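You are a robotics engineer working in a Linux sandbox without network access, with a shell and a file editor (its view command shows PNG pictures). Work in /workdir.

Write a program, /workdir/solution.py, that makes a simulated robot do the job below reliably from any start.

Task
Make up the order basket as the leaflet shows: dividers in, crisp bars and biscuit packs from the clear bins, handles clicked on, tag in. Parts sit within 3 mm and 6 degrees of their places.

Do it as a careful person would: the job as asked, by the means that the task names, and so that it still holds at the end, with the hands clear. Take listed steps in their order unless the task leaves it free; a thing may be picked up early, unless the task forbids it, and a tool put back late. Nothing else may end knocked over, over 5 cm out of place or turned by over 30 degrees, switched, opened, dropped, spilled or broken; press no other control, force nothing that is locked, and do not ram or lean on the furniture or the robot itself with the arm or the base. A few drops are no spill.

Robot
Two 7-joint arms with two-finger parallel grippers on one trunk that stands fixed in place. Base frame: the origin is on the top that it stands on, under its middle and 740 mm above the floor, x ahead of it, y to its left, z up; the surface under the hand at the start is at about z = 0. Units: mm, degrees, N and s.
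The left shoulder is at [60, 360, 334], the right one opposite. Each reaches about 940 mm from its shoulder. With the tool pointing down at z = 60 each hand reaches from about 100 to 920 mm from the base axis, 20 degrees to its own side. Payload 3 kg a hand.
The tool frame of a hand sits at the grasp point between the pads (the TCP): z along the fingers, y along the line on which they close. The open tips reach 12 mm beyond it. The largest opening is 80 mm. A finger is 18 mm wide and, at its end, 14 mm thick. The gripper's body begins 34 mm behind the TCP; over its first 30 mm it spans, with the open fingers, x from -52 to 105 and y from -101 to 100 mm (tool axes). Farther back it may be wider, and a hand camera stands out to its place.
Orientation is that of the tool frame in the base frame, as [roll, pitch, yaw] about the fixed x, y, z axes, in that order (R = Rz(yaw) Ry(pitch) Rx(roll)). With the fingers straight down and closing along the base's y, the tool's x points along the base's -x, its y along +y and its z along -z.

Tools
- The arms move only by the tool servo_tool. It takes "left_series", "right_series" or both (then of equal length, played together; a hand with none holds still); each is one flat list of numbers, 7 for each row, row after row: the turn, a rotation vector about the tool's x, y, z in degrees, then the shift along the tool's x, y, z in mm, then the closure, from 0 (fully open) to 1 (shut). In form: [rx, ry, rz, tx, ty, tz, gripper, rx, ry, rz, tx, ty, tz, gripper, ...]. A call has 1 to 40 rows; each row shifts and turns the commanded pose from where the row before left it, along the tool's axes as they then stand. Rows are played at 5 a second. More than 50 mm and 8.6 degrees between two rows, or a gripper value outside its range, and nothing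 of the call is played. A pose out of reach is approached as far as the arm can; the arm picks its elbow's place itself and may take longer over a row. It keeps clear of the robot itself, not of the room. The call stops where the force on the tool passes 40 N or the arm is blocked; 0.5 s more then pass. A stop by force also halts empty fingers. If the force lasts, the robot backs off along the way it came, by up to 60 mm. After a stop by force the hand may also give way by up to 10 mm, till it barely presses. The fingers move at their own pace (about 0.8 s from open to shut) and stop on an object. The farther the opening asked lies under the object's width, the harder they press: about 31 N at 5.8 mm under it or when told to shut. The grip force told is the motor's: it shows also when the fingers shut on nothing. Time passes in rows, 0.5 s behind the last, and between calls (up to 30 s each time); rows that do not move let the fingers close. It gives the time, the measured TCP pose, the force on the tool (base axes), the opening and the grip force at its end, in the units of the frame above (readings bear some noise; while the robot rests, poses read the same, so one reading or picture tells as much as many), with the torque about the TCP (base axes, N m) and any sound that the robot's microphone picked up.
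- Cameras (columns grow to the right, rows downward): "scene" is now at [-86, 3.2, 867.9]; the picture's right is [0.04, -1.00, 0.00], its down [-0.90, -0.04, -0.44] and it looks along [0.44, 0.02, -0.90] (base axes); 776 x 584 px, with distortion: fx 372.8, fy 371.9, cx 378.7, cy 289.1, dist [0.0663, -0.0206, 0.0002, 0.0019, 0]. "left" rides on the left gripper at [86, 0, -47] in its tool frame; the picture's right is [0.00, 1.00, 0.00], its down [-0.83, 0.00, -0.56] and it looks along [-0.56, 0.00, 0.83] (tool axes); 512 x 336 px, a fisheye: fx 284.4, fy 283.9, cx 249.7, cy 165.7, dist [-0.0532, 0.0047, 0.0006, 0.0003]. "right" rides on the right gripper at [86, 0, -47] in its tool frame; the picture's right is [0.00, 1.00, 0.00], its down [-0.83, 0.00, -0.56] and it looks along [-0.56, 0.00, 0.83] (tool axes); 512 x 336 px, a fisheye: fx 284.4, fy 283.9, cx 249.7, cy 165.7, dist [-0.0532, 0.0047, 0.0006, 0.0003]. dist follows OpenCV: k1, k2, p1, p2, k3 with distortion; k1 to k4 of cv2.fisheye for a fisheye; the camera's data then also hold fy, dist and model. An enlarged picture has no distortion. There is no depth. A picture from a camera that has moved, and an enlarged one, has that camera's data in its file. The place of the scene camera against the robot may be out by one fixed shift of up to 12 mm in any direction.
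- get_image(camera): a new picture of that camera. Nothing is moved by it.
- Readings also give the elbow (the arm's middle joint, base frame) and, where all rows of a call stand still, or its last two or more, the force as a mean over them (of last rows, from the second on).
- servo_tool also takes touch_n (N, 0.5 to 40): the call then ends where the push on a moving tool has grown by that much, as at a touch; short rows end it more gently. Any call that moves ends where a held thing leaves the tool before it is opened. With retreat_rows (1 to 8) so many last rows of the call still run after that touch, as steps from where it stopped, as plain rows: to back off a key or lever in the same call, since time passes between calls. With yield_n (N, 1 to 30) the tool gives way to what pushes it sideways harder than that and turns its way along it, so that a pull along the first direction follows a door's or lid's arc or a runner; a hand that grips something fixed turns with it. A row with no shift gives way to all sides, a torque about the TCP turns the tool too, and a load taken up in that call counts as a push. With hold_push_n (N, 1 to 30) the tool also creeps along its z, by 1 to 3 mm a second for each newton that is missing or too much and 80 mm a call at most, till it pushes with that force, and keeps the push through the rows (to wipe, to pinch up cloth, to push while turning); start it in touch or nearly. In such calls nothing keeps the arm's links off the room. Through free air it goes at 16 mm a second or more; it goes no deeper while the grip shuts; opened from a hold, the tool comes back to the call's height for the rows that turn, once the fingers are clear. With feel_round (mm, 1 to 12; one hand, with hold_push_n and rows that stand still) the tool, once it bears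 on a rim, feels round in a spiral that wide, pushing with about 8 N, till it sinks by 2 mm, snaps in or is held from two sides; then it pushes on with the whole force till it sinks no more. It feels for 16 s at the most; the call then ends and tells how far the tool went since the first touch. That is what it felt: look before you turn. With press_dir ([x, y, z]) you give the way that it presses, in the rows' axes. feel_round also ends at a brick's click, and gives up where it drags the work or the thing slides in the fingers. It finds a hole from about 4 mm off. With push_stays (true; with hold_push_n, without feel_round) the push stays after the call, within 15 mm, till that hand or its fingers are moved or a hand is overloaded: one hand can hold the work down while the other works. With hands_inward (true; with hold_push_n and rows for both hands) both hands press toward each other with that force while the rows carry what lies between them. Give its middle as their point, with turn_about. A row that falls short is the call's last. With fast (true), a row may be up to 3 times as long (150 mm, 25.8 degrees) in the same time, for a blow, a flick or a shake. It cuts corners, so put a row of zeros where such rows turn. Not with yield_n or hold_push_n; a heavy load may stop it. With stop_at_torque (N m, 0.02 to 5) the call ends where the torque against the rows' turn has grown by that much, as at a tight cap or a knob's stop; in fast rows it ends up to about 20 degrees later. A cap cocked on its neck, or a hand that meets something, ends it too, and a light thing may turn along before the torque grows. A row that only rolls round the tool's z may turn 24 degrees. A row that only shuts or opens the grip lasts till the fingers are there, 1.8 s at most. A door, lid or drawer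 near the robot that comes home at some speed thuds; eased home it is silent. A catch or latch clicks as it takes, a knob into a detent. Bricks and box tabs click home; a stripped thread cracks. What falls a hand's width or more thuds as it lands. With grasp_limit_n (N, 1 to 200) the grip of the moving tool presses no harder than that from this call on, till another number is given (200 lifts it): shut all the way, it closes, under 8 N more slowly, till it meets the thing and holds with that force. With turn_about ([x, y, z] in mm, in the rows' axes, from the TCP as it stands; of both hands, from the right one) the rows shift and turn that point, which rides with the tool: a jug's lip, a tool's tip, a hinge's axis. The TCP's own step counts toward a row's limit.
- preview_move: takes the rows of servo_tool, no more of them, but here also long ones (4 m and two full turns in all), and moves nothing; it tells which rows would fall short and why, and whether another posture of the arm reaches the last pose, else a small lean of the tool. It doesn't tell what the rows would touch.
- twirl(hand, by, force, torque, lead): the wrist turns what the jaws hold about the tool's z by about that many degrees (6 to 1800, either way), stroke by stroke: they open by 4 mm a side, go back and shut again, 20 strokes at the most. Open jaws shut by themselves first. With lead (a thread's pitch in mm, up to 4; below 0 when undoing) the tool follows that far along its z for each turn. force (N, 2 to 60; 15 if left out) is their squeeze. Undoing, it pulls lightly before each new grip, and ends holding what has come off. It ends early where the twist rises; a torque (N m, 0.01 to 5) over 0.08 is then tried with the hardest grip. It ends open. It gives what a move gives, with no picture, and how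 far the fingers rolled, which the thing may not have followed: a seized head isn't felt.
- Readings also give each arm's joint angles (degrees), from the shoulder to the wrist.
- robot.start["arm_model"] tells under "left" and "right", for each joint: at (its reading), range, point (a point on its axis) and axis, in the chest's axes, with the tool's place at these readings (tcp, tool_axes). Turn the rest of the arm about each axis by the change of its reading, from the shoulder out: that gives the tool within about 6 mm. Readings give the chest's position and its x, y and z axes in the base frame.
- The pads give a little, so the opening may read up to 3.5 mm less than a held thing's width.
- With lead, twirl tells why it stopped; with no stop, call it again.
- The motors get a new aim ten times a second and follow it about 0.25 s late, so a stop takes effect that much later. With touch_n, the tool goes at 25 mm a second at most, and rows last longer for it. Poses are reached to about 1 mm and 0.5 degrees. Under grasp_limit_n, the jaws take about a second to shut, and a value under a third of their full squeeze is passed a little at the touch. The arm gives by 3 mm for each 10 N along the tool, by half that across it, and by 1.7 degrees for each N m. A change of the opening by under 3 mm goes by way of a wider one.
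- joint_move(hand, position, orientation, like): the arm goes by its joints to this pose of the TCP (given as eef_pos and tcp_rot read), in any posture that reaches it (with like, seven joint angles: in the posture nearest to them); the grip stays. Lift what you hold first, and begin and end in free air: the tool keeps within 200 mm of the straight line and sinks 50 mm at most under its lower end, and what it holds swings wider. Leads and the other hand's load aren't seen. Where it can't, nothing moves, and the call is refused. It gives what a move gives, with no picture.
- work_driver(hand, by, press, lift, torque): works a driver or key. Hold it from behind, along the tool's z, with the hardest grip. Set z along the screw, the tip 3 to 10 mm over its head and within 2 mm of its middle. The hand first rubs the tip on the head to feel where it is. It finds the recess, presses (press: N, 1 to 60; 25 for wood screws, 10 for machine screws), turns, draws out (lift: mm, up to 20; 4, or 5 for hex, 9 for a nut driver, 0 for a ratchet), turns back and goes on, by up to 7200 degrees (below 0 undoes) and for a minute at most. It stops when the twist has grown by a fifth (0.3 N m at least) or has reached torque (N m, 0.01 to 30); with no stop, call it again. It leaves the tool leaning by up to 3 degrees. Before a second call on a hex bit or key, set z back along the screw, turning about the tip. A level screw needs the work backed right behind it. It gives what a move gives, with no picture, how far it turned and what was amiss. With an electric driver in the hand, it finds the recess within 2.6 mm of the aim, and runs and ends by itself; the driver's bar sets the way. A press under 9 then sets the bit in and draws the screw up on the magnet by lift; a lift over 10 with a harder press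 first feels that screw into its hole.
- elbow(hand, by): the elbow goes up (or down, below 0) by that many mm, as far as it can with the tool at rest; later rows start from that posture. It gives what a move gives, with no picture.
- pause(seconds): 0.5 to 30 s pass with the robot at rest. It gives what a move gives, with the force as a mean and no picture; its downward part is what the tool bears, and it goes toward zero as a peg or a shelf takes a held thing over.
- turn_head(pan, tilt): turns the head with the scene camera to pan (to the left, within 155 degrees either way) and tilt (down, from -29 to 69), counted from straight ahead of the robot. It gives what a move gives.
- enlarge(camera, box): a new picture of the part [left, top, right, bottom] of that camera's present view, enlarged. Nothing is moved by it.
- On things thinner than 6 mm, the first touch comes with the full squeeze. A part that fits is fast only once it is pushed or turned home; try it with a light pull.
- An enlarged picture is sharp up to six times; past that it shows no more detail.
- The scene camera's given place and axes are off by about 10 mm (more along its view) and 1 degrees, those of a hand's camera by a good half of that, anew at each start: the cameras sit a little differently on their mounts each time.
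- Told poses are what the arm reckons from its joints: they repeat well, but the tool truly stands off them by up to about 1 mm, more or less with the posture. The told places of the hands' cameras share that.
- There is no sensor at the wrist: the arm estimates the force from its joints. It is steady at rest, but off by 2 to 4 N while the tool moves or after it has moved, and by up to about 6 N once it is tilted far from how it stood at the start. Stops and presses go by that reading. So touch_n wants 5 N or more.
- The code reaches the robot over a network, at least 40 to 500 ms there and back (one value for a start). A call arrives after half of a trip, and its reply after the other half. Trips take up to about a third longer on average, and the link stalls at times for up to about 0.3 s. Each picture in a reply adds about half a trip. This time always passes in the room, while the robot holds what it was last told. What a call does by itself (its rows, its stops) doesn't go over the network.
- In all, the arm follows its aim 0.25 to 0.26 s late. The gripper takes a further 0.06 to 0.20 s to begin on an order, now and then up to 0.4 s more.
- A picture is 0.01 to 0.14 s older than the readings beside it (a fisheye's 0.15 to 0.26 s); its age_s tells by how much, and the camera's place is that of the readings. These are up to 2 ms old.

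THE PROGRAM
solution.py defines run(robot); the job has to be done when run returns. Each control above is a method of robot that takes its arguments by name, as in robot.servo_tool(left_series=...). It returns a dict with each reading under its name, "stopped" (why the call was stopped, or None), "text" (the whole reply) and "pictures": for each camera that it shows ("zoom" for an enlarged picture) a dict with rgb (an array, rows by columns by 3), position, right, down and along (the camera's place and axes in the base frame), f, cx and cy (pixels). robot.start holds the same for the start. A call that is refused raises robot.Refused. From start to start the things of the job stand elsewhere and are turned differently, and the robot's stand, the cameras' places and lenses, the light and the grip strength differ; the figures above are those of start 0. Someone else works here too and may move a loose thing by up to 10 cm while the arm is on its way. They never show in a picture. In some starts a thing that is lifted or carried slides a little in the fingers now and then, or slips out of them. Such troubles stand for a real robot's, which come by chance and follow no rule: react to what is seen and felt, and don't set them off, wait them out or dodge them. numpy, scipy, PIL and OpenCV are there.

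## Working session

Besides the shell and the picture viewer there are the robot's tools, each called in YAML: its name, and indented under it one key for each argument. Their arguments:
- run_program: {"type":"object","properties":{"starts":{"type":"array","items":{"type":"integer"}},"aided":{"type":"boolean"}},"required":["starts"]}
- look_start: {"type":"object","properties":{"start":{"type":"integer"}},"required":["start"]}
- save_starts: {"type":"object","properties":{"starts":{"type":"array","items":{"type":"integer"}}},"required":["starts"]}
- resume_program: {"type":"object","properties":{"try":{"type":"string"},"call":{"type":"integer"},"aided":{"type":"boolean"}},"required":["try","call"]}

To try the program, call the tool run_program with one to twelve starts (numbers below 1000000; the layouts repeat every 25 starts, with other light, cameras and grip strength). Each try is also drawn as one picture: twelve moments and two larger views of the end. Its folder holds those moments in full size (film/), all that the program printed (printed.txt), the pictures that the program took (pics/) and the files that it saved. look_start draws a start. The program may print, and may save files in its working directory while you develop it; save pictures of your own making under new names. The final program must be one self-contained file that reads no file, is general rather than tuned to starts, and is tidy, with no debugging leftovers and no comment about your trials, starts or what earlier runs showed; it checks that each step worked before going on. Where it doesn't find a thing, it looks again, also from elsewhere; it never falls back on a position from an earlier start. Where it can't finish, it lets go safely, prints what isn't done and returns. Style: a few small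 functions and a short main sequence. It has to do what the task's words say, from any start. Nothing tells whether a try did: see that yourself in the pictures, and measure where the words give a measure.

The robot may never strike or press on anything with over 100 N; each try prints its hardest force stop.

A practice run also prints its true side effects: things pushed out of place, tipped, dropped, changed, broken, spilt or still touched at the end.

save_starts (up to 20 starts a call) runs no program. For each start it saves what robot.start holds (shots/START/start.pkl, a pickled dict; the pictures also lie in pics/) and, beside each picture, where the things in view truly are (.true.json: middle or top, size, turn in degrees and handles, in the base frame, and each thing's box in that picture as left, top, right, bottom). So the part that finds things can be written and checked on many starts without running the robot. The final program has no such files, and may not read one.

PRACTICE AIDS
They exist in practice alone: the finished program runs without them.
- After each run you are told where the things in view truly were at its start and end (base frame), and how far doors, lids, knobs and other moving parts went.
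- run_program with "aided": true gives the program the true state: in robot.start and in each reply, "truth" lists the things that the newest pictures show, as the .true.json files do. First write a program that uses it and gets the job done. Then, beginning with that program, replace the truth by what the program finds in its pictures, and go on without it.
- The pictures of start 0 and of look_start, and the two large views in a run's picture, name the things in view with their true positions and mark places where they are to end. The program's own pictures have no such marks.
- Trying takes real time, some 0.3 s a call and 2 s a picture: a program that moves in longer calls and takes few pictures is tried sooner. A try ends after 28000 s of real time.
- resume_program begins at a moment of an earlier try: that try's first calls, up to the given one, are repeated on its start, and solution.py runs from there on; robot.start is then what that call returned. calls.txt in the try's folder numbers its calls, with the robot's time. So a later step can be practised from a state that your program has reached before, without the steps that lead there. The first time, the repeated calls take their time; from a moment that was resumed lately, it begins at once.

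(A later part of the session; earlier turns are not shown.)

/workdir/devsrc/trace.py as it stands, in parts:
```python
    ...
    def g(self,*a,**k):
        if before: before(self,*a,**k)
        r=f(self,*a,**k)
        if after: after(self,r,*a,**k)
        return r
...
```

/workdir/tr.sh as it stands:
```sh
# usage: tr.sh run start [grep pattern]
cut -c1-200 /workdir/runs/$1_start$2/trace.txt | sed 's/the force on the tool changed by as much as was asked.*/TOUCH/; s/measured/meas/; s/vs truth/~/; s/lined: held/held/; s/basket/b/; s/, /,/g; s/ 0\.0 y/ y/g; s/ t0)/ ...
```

run_program:
  starts: [306,310,315,305,314,319,321,302]
  aided: true

```text
start 306: the program ran to its end; ended at 1076 s after 528 calls; force stops 0; side effects: none; picture: runs/028_start306/film.png
truly, at the start (base frame, mm): small order basket middle [172.0, 61.0, 39.0], turned -93.0 degrees; basket divider middle [430.0, 231.0, 46.0], turned -91.0 degrees; basket divider middle [424.0, -39.0, 46.0], turned -91.0 degrees; pick-up tag middle [427.0, 96.0, 34.0], turned -91.0 degrees; crisp bar middle [241.0, 532.0, 18.0], turned -88.0 degrees; crisp bar middle [289.0, 385.0, 18.0], turned 176.0 degrees; crisp bar middle [324.0, 624.0, 14.0], turned 54.0 degrees; crisp bar middle [528.0, 416.0, 14.0], turned -135.0 degrees; milk biscuit pack middle [333.0, 44.0, 15.0], turned 175.0 degrees; milk biscuit pack middle [319.0, -179.0, 19.0], turned -4.0 degrees; peach biscuit pack middle [114.0, -207.0, 15.0], turned 118.0 degrees; peach biscuit pack middle [246.0, -356.0, 15.0], turned 66.0 degrees; clip-on handle middle [412.0, 440.0, 53.0], turned -13.0 degrees; clip-on handle middle [437.0, -245.0, 53.0], turned 15.0 degrees; left handle holder middle [412.0, 440.0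, 10.0], turned -103.0 degrees; low crisp bar bin middle [241.0, 447.0, 18.0], turned -90.0 degrees
truly, at the end (base frame, mm): small order basket middle [180.0, 63.0, 39.0], turned -92.0 degrees; basket divider middle [176.0, -15.0, 42.0], turned -2.0 degrees; basket divider middle [183.0, 142.0, 42.0], turned -3.0 degrees; pick-up tag middle [261.0, 60.0, 92.0], turned -92.0 degrees; crisp bar middle [181.0, 82.0, 18.0], turned -92.0 degrees; crisp bar middle [178.0, 44.0, 18.0], turned 86.0 degrees; crisp bar middle [176.0, 7.0, 18.0], turned 87.0 degrees; crisp bar middle [181.0, 118.0, 18.0], turned -91.0 degrees; milk biscuit pack middle [220.0, 188.0, 19.0], turned -3.0 degrees; milk biscuit pack middle [151.0, 191.0, 19.0], turned 177.0 degrees; peach biscuit pack middle [140.0, -61.0, 19.0], turned -1.0 degrees; peach biscuit pack middle [207.0, -65.0, 19.0], turned 175.0 degrees; clip-on handle middle [177.0, 7.0, 111.0], turned -93.0 degrees; clip-on handle middle [182.0, 119.0, 111.0], turned 88.0 degrees
The basket is made up.

start 310: the program ran to its end; ended at 987 s after 500 calls; force stops 0; side effects: none; picture: runs/028_start310/film.png
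truly, at the start (base frame, mm): small order basket middle [310.0, 112.0, 39.0], turned -85.0 degrees; basket divider middle [516.0, 249.0, 46.0], turned -93.0 degrees; basket divider middle [501.0, -20.0, 46.0], turned -93.0 degrees; pick-up tag middle [509.0, 115.0, 34.0], turned -93.0 degrees; crisp bar middle [376.0, 620.0, 14.0], turned -102.0 degrees; crisp bar middle [331.0, 500.0, 18.0], turned -95.0 degrees; crisp bar middle [330.0, 384.0, 18.0], turned 107.0 degrees; crisp bar middle [601.0, 459.0, 14.0], turned 30.0 degrees; milk biscuit pack middle [326.0, -239.0, 19.0], turned -77.0 degrees; milk biscuit pack middle [574.0, -187.0, 15.0], turned -158.0 degrees; peach biscuit pack middle [221.0, -331.0, 15.0], turned -96.0 degrees; peach biscuit pack middle [104.0, -176.0, 15.0], turned -19.0 degrees; clip-on handle middle [461.0, 459.0, 53.0], turned 0.0 degrees; clip-on handle middle [456.0, -256.0, 53.0], turned 1.0 degrees; leaflet middle [659.0, 101.0, 133.0], turned -90.0 degrees; divider holder middle [509.0, 115.0, 10.0], turned -93.0 degrees
truly, at the end (base frame, mm): small order basket middle [303.0, 109.0, 39.0], turned -84.0 degrees; basket divider middle [294.0, 187.0, 42.0], turned -174.0 degrees; basket divider middle [311.0, 31.0, 42.0], turned -174.0 degrees; pick-up tag middle [384.0, 118.0, 92.0], turned -83.0 degrees; crisp bar middle [304.0, 92.0, 18.0], turned 97.0 degrees; crisp bar middle [297.0, 166.0, 18.0], turned -85.0 degrees; crisp bar middle [301.0, 128.0, 18.0], turned 97.0 degrees; crisp bar middle [309.0, 55.0, 18.0], turned -84.0 degrees; milk biscuit pack middle [255.0, 230.0, 19.0], turned -174.0 degrees; milk biscuit pack middle [322.0, 240.0, 19.0], turned -174.0 degrees; peach biscuit pack middle [284.0, -18.0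, 19.0], turned 6.0 degrees; peach biscuit pack middle [350.0, -12.0, 19.0], turned 7.0 degrees; clip-on handle middle [309.0, 53.0, 111.0], turned 96.0 degrees; clip-on handle middle [297.0, 165.0, 111.0], turned -83.0 degrees
Step 9: the peach is not where it was
Step 13: the arm was stopped: stopped in row 3 (left hand): the held thing left the tool; the commanded pose is now the measured one
The basket is made up.

start 315: the program ran to its end; ended at 866 s after 442 calls; force stops 0; side effects: none; picture: runs/028_start315/film.png
truly, at the start (base frame, mm): small order basket middle [270.0, -545.0, 39.0], turned -90.0 degrees; basket divider middle [420.0, -418.0, 46.0], turned -82.0 degrees; basket divider middle [457.0, -686.0, 46.0], turned -82.0 degrees; pick-up tag middle [438.0, -552.0, 34.0], turned -82.0 degrees; crisp bar middle [292.0, -92.0, 18.0], turned -94.0 degrees; crisp bar middle [286.0, -149.0, 18.0], turned -97.0 degrees; crisp bar middle [372.0, -39.0, 14.0], turned -94.0 degrees; crisp bar middle [274.0, -262.0, 18.0], turned -98.0 degrees; milk biscuit pack middle [292.0, -807.0, 19.0], turned 87.0 degrees; milk biscuit pack middle [-2.0, -626.0, 15.0], turned -85.0 degrees; peach biscuit pack middle [309.0, -1010.0, 15.0], turned 59.0 degrees; peach biscuit pack middle [305.0, -902.0, 19.0], turned -88.0 degrees; clip-on handle middle [454.0, -186.0, 53.0], turned -10.0 degrees; clip-on handle middle [504.0, -889.0, 53.0], turned 29.0 degrees; left handle holder middle [454.0, -186.0, 10.0], turned -100.0 degrees; low biscuit pack bin middle [260.0, -860.0, 18.0], turned -90.0 degrees
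truly, at the end (base frame, mm): small order basket middle [268.0, -546.0, 39.0], turned -90.0 degrees; basket divider middle [268.0, -624.0, 42.0], turned -180.0 degrees; basket divider middle [268.0, -467.0, 42.0], turned 0.0 degrees; pick-up tag middle [347.0, -545.0, 92.0], turned -90.0 degrees; crisp bar middle [268.0, -601.0, 18.0], turned -90.0 degrees; crisp bar middle [267.0, -491.0, 18.0], turned -91.0 degrees; crisp bar middle [269.0, -526.0, 18.0], turned 89.0 degrees; crisp bar middle [269.0, -565.0, 18.0], turned -89.0 degrees; milk biscuit pack middle [235.0, -420.0, 19.0], turned 180.0 degrees; milk biscuit pack middle [303.0, -420.0, 19.0], turned 1.0 degrees; peach biscuit pack middle [302.0, -672.0, 19.0], turned 0.0 degrees; peach biscuit pack middle [233.0, -671.0, 19.0], turned 180.0 degrees; clip-on handle middle [268.0, -490.0, 111.0], turned -90.0 degrees; clip-on handle middle [268.0, -602.0, 111.0], turned 90.0 degrees; number one tile middle [199.0, 727.0, 43.0], turned -90.0 degrees; decimal point tile middle [199.0, 661.0, 43.0], turned -90.0 degrees
The basket is made up.

start 305: the program ran to its end; ended at 1013 s after 488 calls; force stops 0; side effects: none; picture: runs/028_start305/film.png
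truly, at the start (base frame, mm): small order basket middle [322.0, -109.0, 39.0], turned -91.0 degrees; basket divider middle [473.0, 49.0, 46.0], turned -90.0 degrees; basket divider middle [471.0, -221.0, 46.0], turned -90.0 degrees; pick-up tag middle [472.0, -86.0, 34.0], turned -90.0 degrees; crisp bar middle [313.0, 339.0, 18.0], turned -90.0 degrees; crisp bar middle [125.0, 124.0, 14.0], turned -6.0 degrees; crisp bar middle [310.0, 225.0, 18.0], turned -90.0 degrees; crisp bar middle [308.0, 168.0, 18.0], turned -94.0 degrees; milk biscuit pack middle [255.0, -385.0, 19.0], turned -172.0 degrees; milk biscuit pack middle [346.0, -388.0, 19.0], turned -1.0 degrees; peach biscuit pack middle [173.0, -144.0, 15.0], turned -164.0 degrees; peach biscuit pack middle [285.0, -563.0, 15.0], turned 5.0 degrees; clip-on handle middle [489.0, 268.0, 53.0], turned 29.0 degrees; clip-on handle middle [487.0, -446.0, 53.0], turned -30.0 degrees; right handle holder middle [487.0, -446.0, 10.0], turned -120.0 degrees; leaflet middle [626.0, -96.0, 133.0], turned -95.0 degrees
truly, at the end (base frame, mm): small order basket middle [320.0, -110.0, 39.0], turned -90.0 degrees; basket divider middle [321.0, -31.0, 42.0], turned -1.0 degrees; basket divider middle [320.0, -190.0, 42.0], turned 0.0 degrees; pick-up tag middle [401.0, -111.0, 92.0], turned -90.0 degrees; crisp bar middle [319.0, -128.0, 18.0], turned 90.0 degrees; crisp bar middle [319.0, -167.0, 18.0], turned 90.0 degrees; crisp bar middle [320.0, -54.0, 18.0], turned -90.0 degrees; crisp bar middle [320.0, -93.0, 18.0], turned -91.0 degrees; milk biscuit pack middle [286.0, 16.0, 19.0], turned 0.0 degrees; milk biscuit pack middle [355.0, 15.0, 19.0], turned -180.0 degrees; peach biscuit pack middle [285.0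, -237.0, 19.0], turned 178.0 degrees; peach biscuit pack middle [353.0, -236.0, 19.0], turned 179.0 degrees; clip-on handle middle [320.0, -54.0, 111.0], turned 90.0 degrees; clip-on handle middle [319.0, -166.0, 111.0], turned 90.0 degrees
The basket is made up.

start 314: the program ran to its end; ended at 1224 s after 512 calls; force stops 0; side effects: none; picture: runs/028_start314/film.png
truly, at the start (base frame, mm): small order basket middle [320.0, -195.0, 39.0], turned -90.0 degrees; basket divider middle [451.0, -44.0, 46.0], turned -90.0 degrees; basket divider middle [453.0, -314.0, 46.0], turned -90.0 degrees; pick-up tag middle [452.0, -179.0, 34.0], turned -90.0 degrees; crisp bar middle [397.0, 161.0, 14.0], turned 16.0 degrees; crisp bar middle [262.0, 217.0, 18.0], turned -94.0 degrees; crisp bar middle [182.0, -140.0, 14.0], turned -7.0 degrees; crisp bar middle [255.0, 103.0, 18.0], turned -95.0 degrees; milk biscuit pack middle [530.0, -427.0, 15.0], turned -179.0 degrees; milk biscuit pack middle [348.0, -479.0, 19.0], turned 120.0 degrees; peach biscuit pack middle [177.0, -485.0, 15.0], turned 129.0 degrees; peach biscuit pack middle [357.0, -563.0, 19.0], turned -93.0 degrees; clip-on handle middle [520.0, 179.0, 53.0], turned -21.0 degrees; clip-on handle middle [463.0, -548.0, 53.0], turned 2.0 degrees; left handle holder middle [520.0, 179.0, 10.0], turned -111.0 degrees; divider holder middle [452.0, -179.0, 10.0], turned -90.0 degrees
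truly, at the end (base frame, mm): small order basket middle [319.0, -201.0, 39.0], turned -89.0 degrees; basket divider middle [319.0, -122.0, 42.0], turned 1.0 degrees; basket divider middle [320.0, -280.0, 42.0], turned 1.0 degrees; pick-up tag middle [400.0, -200.0, 92.0], turned -90.0 degrees; crisp bar middle [320.0, -255.0, 18.0], turned 91.0 degrees; crisp bar middle [317.0, -145.0, 18.0], turned -89.0 degrees; crisp bar middle [319.0, -181.0, 18.0], turned 92.0 degrees; crisp bar middle [320.0, -220.0, 18.0], turned -90.0 degrees; milk biscuit pack middle [283.0, -75.0, 19.0], turned 180.0 degrees; milk biscuit pack middle [352.0, -75.0, 19.0], turned -179.0 degrees; peach biscuit pack middle [284.0, -326.0, 19.0], turned -179.0 degrees; peach biscuit pack middle [354.0, -326.0, 19.0], turned 1.0 degrees; clip-on handle middle [318.0, -145.0, 111.0], turned -89.0 degrees; clip-on handle middle [319.0, -257.0, 111.0], turned 90.0 degrees
Step 8: the fingers missed the milk
Step 8: the fingers missed the milk
The basket is made up.

start 319: the program ran to its end; ended at 911 s after 431 calls; force stops 0; side effects: none; picture: runs/028_start319/film.png
truly, at the start (base frame, mm): small order basket middle [352.0, -506.0, 39.0], turned -92.0 degrees; basket divider middle [514.0, -374.0, 46.0], turned -93.0 degrees; basket divider middle [499.0, -644.0, 46.0], turned -93.0 degrees; pick-up tag middle [506.0, -509.0, 34.0], turned -93.0 degrees; crisp bar middle [600.0, -169.0, 14.0], turned -24.0 degrees; crisp bar middle [335.0, -144.0, 18.0], turned 102.0 degrees; crisp bar middle [185.0, -128.0, 14.0], turned 13.0 degrees; crisp bar middle [337.0, -225.0, 18.0], turned -95.0 degrees; milk biscuit pack middle [117.0, -589.0, 15.0],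 turned 54.0 degrees; milk biscuit pack middle [355.0, -768.0, 19.0], turned -92.0 degrees; peach biscuit pack middle [69.0, -775.0, 15.0], turned -4.0 degrees; peach biscuit pack middle [127.0, -929.0, 15.0], turned 141.0 degrees; clip-on handle middle [465.0, -150.0, 53.0], turned 0.0 degrees; clip-on handle middle [506.0, -862.0, 53.0], turned 25.0 degrees; name board middle [475.0, 185.0, 44.0], turned -90.0 degrees; left handle holder middle [465.0, -150.0, 10.0], turned -90.0 degrees
truly, at the end (base frame, mm): small order basket middle [354.0, -501.0, 39.0], turned -92.0 degrees; basket divider middle [351.0, -581.0, 42.0], turned 178.0 degrees; basket divider middle [357.0, -423.0, 42.0], turned -2.0 degrees; pick-up tag middle [435.0, -504.0, 92.0], turned -92.0 degrees; crisp bar middle [357.0, -444.0, 18.0], turned -92.0 degrees; crisp bar middle [352.0, -557.0, 18.0], turned 88.0 degrees; crisp bar middle [353.0, -482.0, 18.0], turned -93.0 degrees; crisp bar middle [354.0, -520.0, 18.0], turned -91.0 degrees; milk biscuit pack middle [393.0, -377.0, 19.0], turned -3.0 degrees; milk biscuit pack middle [325.0, -374.0, 19.0], turned -1.0 degrees; peach biscuit pack middle [383.0, -629.0, 19.0], turned -1.0 degrees; peach biscuit pack middle [315.0, -628.0, 19.0], turned -2.0 degrees; clip-on handle middle [356.0, -446.0, 111.0], turned 88.0 degrees; clip-on handle middle [352.0, -557.0, 111.0], turned 88.0 degrees; number one tile middle [249.0, 777.0, 43.0], turned -90.0 degrees
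Step 13: the tag does not go in
The basket is made up.

start 321: the program ran to its end; ended at 1098 s after 563 calls; force stops 0; side effects: none; picture: runs/028_start321/film.png
truly, at the start (base frame, mm): small order basket middle [326.0, -478.0, 39.0], turned -93.0 degrees; basket divider middle [492.0, -354.0, 46.0], turned -85.0 degrees; basket divider middle [514.0, -623.0, 46.0], turned -85.0 degrees; pick-up tag middle [503.0, -489.0, 34.0], turned -85.0 degrees; crisp bar middle [167.0, -40.0, 18.0], turned -74.0 degrees; crisp bar middle [181.0, -96.0, 18.0], turned -77.0 degrees; crisp bar middle [195.0, -151.0, 18.0], turned -75.0 degrees; crisp bar middle [208.0, -206.0, 18.0], turned -78.0 degrees; milk biscuit pack middle [185.0, -899.0, 15.0], turned -39.0 degrees; milk biscuit pack middle [167.0, -670.0, 15.0], turned -154.0 degrees; peach biscuit pack middle [349.0, -990.0, 15.0], turned -125.0 degrees; peach biscuit pack middle [370.0, -891.0, 19.0], turned -82.0 degrees; clip-on handle middle [422.0, -104.0, 53.0], turned 8.0 degrees; clip-on handle middle [505.0, -876.0, 53.0], turned 14.0 degrees; left handle holder middle [422.0, -104.0, 10.0], turned -82.0 degrees; name board middle [475.0, 185.0, 44.0], turned -90.0 degrees
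truly, at the end (base frame, mm): small order basket middle [325.0, -482.0, 39.0], turned -93.0 degrees; basket divider middle [321.0, -560.0, 42.0], turned 177.0 degrees; basket divider middle [329.0, -403.0, 42.0], turned -3.0 degrees; pick-up tag middle [406.0, -486.0, 92.0], turned -93.0 degrees; crisp bar middle [327.0, -464.0, 18.0], turned -92.0 degrees; crisp bar middle [322.0, -539.0, 18.0], turned -93.0 degrees; crisp bar middle [327.0, -426.0, 18.0], turned -92.0 degrees; crisp bar middle [325.0, -500.0, 18.0], turned -93.0 degrees; milk biscuit pack middle [364.0, -358.0, 19.0], turned 174.0 degrees; milk biscuit pack middle [298.0, -355.0, 19.0], turned -3.0 degrees; peach biscuit pack middle [285.0, -605.0, 19.0], turned 176.0 degrees; peach biscuit pack middle [351.0, -610.0, 19.0], turned -3.0 degrees; clip-on handle middle [328.0, -426.0, 111.0], turned -93.0 degrees; clip-on handle middle [322.0, -538.0, 111.0], turned -93.0 degrees; number one tile middle [249.0, 777.0, 43.0], turned -90.0 degrees
Step 10: no peach was found within reach
Not done: milk

start 302: the program ran to its end; ended at 939 s after 470 calls; force stops 0; side effects: none; picture: runs/028_start302/film.png
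truly, at the start (base frame, mm): small order basket middle [320.0, -208.0, 39.0], turned -86.0 degrees; basket divider middle [483.0, -58.0, 46.0], turned -82.0 degrees; basket divider middle [523.0, -325.0, 46.0], turned -82.0 degrees; pick-up tag middle [503.0, -192.0, 34.0], turned -82.0 degrees; crisp bar middle [618.0, 131.0, 14.0], turned -7.0 degrees; crisp bar middle [269.0, 167.0, 18.0], turned -8.0 degrees; crisp bar middle [113.0, 66.0, 14.0], turned -143.0 degrees; crisp bar middle [317.0, 72.0, 18.0], turned -92.0 degrees; milk biscuit pack middle [303.0, -560.0, 19.0], turned -104.0 degrees; milk biscuit pack middle [355.0, -468.0, 19.0], turned -92.0 degrees; peach biscuit pack middle [96.0, -542.0, 15.0], turned 2.0 degrees; peach biscuit pack middle [376.0, -660.0, 15.0], turned 70.0 degrees; clip-on handle middle [451.0, 143.0, 53.0], turned -4.0 degrees; clip-on handle middle [500.0, -559.0, 53.0], turned -19.0 degrees; leaflet middle [674.0, -195.0, 133.0], turned -90.0 degrees; left handle holder middle [451.0, 143.0, 10.0], turned -94.0 degrees
truly, at the end (base frame, mm): small order basket middle [314.0, -210.0, 39.0], turned -86.0 degrees; basket divider middle [309.0, -131.0, 42.0], turned 4.0 degrees; basket divider middle [320.0, -288.0, 42.0], turned -176.0 degrees; pick-up tag middle [396.0, -203.0, 92.0], turned -86.0 degrees; crisp bar middle [319.0, -264.0, 18.0], turned -86.0 degrees; crisp bar middle [314.0, -192.0, 18.0], turned -86.0 degrees; crisp bar middle [309.0, -155.0, 18.0], turned -86.0 degrees; crisp bar middle [316.0, -226.0, 18.0], turned -85.0 degrees; milk biscuit pack middle [272.0, -84.0, 19.0], turned 3.0 degrees; milk biscuit pack middle [338.0, -80.0, 19.0], turned 4.0 degrees; peach biscuit pack middle [288.0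, -337.0, 19.0], turned -175.0 degrees; peach biscuit pack middle [356.0, -332.0, 19.0], turned -177.0 degrees; clip-on handle middle [310.0, -154.0, 111.0], turned 94.0 degrees; clip-on handle middle [318.0, -265.0, 111.0], turned -86.0 degrees
The basket is made up.
```

```bash
cd /workdir; ls -a runs/028_start306; grep -rl "truly" runs/028_start306 | head; cat > score.py <<'E'
"""rows: start | basket x y yaw | 2 dividers | tag | 4 bars | 2 milk | 2 peach | 2 handles (x y yaw each)"""
import sys,numpy as np
from scipy.optimize import least_squares
PL=[[(-79,0),(79,0)],[(0,81)],[(-56.25,0),(-18.75,0),(18.75,0),(56.25,0)],[(-126,34),(-126,-34)],[(126,34),(126,-34)],[(-56,0),(56,0)]]
NM=['div','tag','bar','milk','peach','handle']; OFF=[90,0,0,90,90,0]
def score(s,v):
    v=np.array(v,float).reshape(-1,3); b=v[0]; groups=np.split(v[1:],np.cumsum([len(p) for p in PL])[:-1])
    def rel(b,g):
        c,sn=np.cos(np.radians(b[2])),np.sin(np.radians(b[2])); d=g[:,:2]-b[:2]
        return np.c_[d[:,0]*c+d[:,1]*sn,-d[:,0]*sn+d[:,1]*c]
    def errs(b,k):
        r=rel(b,groups[k]); P=np.array(PL[k]); return r-P[np.linalg.norm(r[:,None]-P,axis=2).argmin(1)]
    f=least_squares(lambda x:np.r_[(x-b)/0.29,errs(x,5).ravel()/0.5,errs(x,1).ravel()/0.7,errs(x,0)[:,1]/0.8],b).x
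    out=[];worst=0;wt=0
    for k in range(6):
        e=np.linalg.norm(errs(f,k),axis=1); t=abs((groups[k][:,2]-f[2]-OFF[k]+90)%180-90); worst=max(worst,e.max()); wt=max(wt,t.max())
        out.append('%s %s'%(NM[k],'/'.join('%.1f'%x for x in e)))
    print(s,'OK ' if worst<=3 and wt<=6 else 'BAD','worst %.1f mm %.0f deg |'%(worst,wt),'  '.join(out))
if __name__=='__main__':
  for l in sys.stdin:
    if l.strip(): w=l.split(); score(w[0],w[1:])
E
python3 score.py <<'E'
306 180 63 -92 176 -15 -2 183 142 -3 261 60 -92 181 82 -92 178 44 86 176 7 87 181 118 -91 220 188 -3 151 191 177 140 -61 -1 207 -65 175 177 7 -93 182 119 88
310 303 109 -84 294 187 -174 311 31 -174 384 118 -83 304 92 97 297 166 -85 301 128 97 309 55 -84 255 230 -174 322 240 -174 284 -18 6 350 -12 7 309 53 96 297 165 -83
315 268 -546 -90 268 -624 -180 268 -467 0 347 -545 -90 268 -601 -90 267 -491 -91 269 -526 89 269 -565 -89 235 -420 180 303 -420 1 302 -672 0 233 -671 180 268 -490 -90 268 -602 90
305 320 -110 -90 321 -31 -1 320 -190 0 401 -111 -90 319 -128 90 319 -167 90 320 -54 -90 320 -93 -91 286 16 0 355 15 -180 285 -237 178 353 -236 179 320 -54 90 319 -166 90
314 319 -201 -89 319 -122 1 320 -280 1 400 -200 -90 320 -255 91 317 -145 -89 319 -181 92 320 -220 -90 283 -75 180 352 -75 -179 284 -326 -179 354 -326 1 318 -145 -89 319 -257 90
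319 354 -501 -92 351 -581 178 357 -423 -2 435 -504 -92 357 -444 -92 352 -557 88 353 -482 -93 354 -520 -91 393 -377 -3 325 -374 -1 383 -629 -1 315 -628 -2 356 -446 88 352 -557 88
321 325 -482 -93 321 -560 177 329 -403 -3 406 -486 -93 327 -464 -92 322 -539 -93 327 -426 -92 325 -500 -93 364 -358 174 298 -355 -3 285 -605 176 351 -610 -3 328 -426 -93 322 -538 -93
302 314 -210 -86 309 -131 4 320 -288 -176 396 -203 -86 319 -264 -86 314 -192 -86 309 -155 -86 316 -226 -85 272 -84 3 338 -80 4 288 -337 -175 356 -332 -177 310 -154 94 318 -265 -86
E
for s in 306 310 315 305 314 319 321 302; do echo "-- $s"; sh tr.sh 028 $s 'ROOM|room|Step|REFUSED|reach|thud|PUT BACK|cpu' | cut -c1-130; done
```

```text
.
..
calls.txt
film
film.png
log.pkl
pics
printed.txt
solution.py
trace.txt
runs/028_start306/solution.py
306 OK  worst 1.9 mm 3 deg | div 1.1/0.1  tag 0.3  bar 0.5/1.1/1.6/1.6  milk 1.3/0.8  peach 1.0/1.9  handle 0.6/0.0
310 OK  worst 2.5 mm 1 deg | div 0.8/0.7  tag 0.6  bar 1.9/1.0/0.3/1.9  milk 1.0/2.5  peach 2.3/0.7  handle 0.4/0.3
315 OK  worst 2.0 mm 1 deg | div 0.9/0.3  tag 2.0  bar 1.2/1.5/1.7/1.2  milk 1.4/1.4  peach 0.1/1.4  handle 0.3/0.1
305 OK  worst 1.7 mm 2 deg | div 0.7/1.1  tag 0.5  bar 1.1/0.9/0.3/1.7  milk 0.6/0.9  peach 1.2/0.3  handle 0.2/0.6
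314 OK  worst 2.8 mm 1 deg | div 1.1/0.1  tag 0.1  bar 2.3/1.2/1.3/0.9  milk 0.6/0.8  peach 2.8/0.7  handle 0.2/0.6
319 OK  worst 2.2 mm 1 deg | div 0.9/0.8  tag 0.1  bar 1.4/0.4/1.7/0.7  milk 0.7/0.5  peach 0.8/2.2  handle 0.8/0.2
321 OK  worst 1.5 mm 3 deg | div 0.9/0.1  tag 0.2  bar 1.3/0.8/0.9/1.2  milk 1.5/0.7  peach 1.2/1.5  handle 0.1/0.1
302 OK  worst 2.6 mm 1 deg | div 0.5/0.5  tag 1.4  bar 2.0/1.5/1.8/2.5  milk 2.6/1.9  peach 1.6/1.5  handle 0.2/0.6
-- 306
[172 t=342] ROOM bar [239.0,529.8] left
[187 t=399]   room [240.6,518.6]
[221 t=465] ROOM bar [289.4,384.5] left
[238 t=537]   room [265.6,404.6]
[309 t=676] ROOM milk [318.5,-179.6] right
[323 t=713]   room [292.2,-195.7]
[528 t=1076] end; cpu 233.8
-- 310
[205 t=412] ROOM bar [377.0,619.7] left
[219 t=457]   room [383.0,646.5]
Step 9: the peach is not where it was
[356 t=713] ROOM peach [218.6,-328.8] right
[372 t=771]   room [253.3,-360.7]
Step 13: the arm was stopped: stopped in row 3 (left hand): the held thing left the tool; the commanded pose is now the meas one
[500 t=987] end; cpu 184.0
-- 315
[118 t=242] ROOM bar [291.0,-90.7] right
[129 t=274]   room [290.2,-116.7]
[180 t=375] ROOM bar [270.2,-263.1] right
[195 t=426]   room [276.3,-246.6]
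[274 t=576] ROOM milk [291.0,-806.4] right
[284 t=603]   room [255.4,-831.4]
[442 t=866] end; cpu 150.8
-- 305
[176 t=358] ROOM bar [310.0,170.9] left
[189 t=402]   room [310.1,193.9]
[214 t=446] ROOM bar [312.0,339.9] right
[226 t=483]   room [313.8,326.9]
   [255 servo_tool t=541] {'right hand out of reach,approached as far as the arm can': "row 1 (row 1: the arm would meet the robot
[285 t=598] ROOM milk [254.9,-384.9] left
[296 t=655]   room [280.4,-382.0]
[364 t=787] ROOM peach [178.7,-146.1] left
[379 t=827]   room [159.5,-145.7]
[488 t=1013] end; cpu 216.9
-- 314
[172 t=391] ROOM bar [253.2,102.2] left
[185 t=438]   room [256.4,117.3]
Step 8: the fingers missed the milk
Step 8: the fingers missed the milk
[271 t=635] ROOM milk [530.9,-424.5] right
[283 t=668]   room [505.6,-406.1]
[352 t=825] ROOM peach [176.1,-480.2] right
[368 t=895]   room [172.3,-506.8]
[512 t=1223] end; cpu 224.6
-- 319
   [141 servo_tool t=323] {'right hand out of reach,approached as far as the arm can': "row 1 (row 1: the arm would meet the robot
[166 t=375] ROOM bar [337.1,-225.9] right
[178 t=418]   room [340.1,-199.0]
Step 13: the tag does not go in
[431 t=911] end; cpu 120.5
-- 321
[130 t=267] ROOM bar [166.2,-39.7] right
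   [140 servo_tool t=302] {'right hand out of reach,approached as far as the arm can': "row 3 (row 3: the arm would meet the robot
   [141 servo_tool t=303] {'right hand out of reach,approached as far as the arm can': "row 1 (row 1: the arm would meet the robot
[141 t=303]   room [175.1,-64.3]
[170 t=360] ROOM bar [209.2,-208.2] right
[184 t=409]   room [202.7,-181.0]
Step 10: no peach was found within reach
[563 t=1098] end; cpu 201.3
-- 302
[167 t=332] ROOM bar [266.4,162.8] left
[181 t=374]   room [295.8,162.9]
[265 t=542] ROOM milk [301.9,-558.6] right
[277 t=575]   room [288.3,-542.1]
[470 t=939] end; cpu 194.7
```

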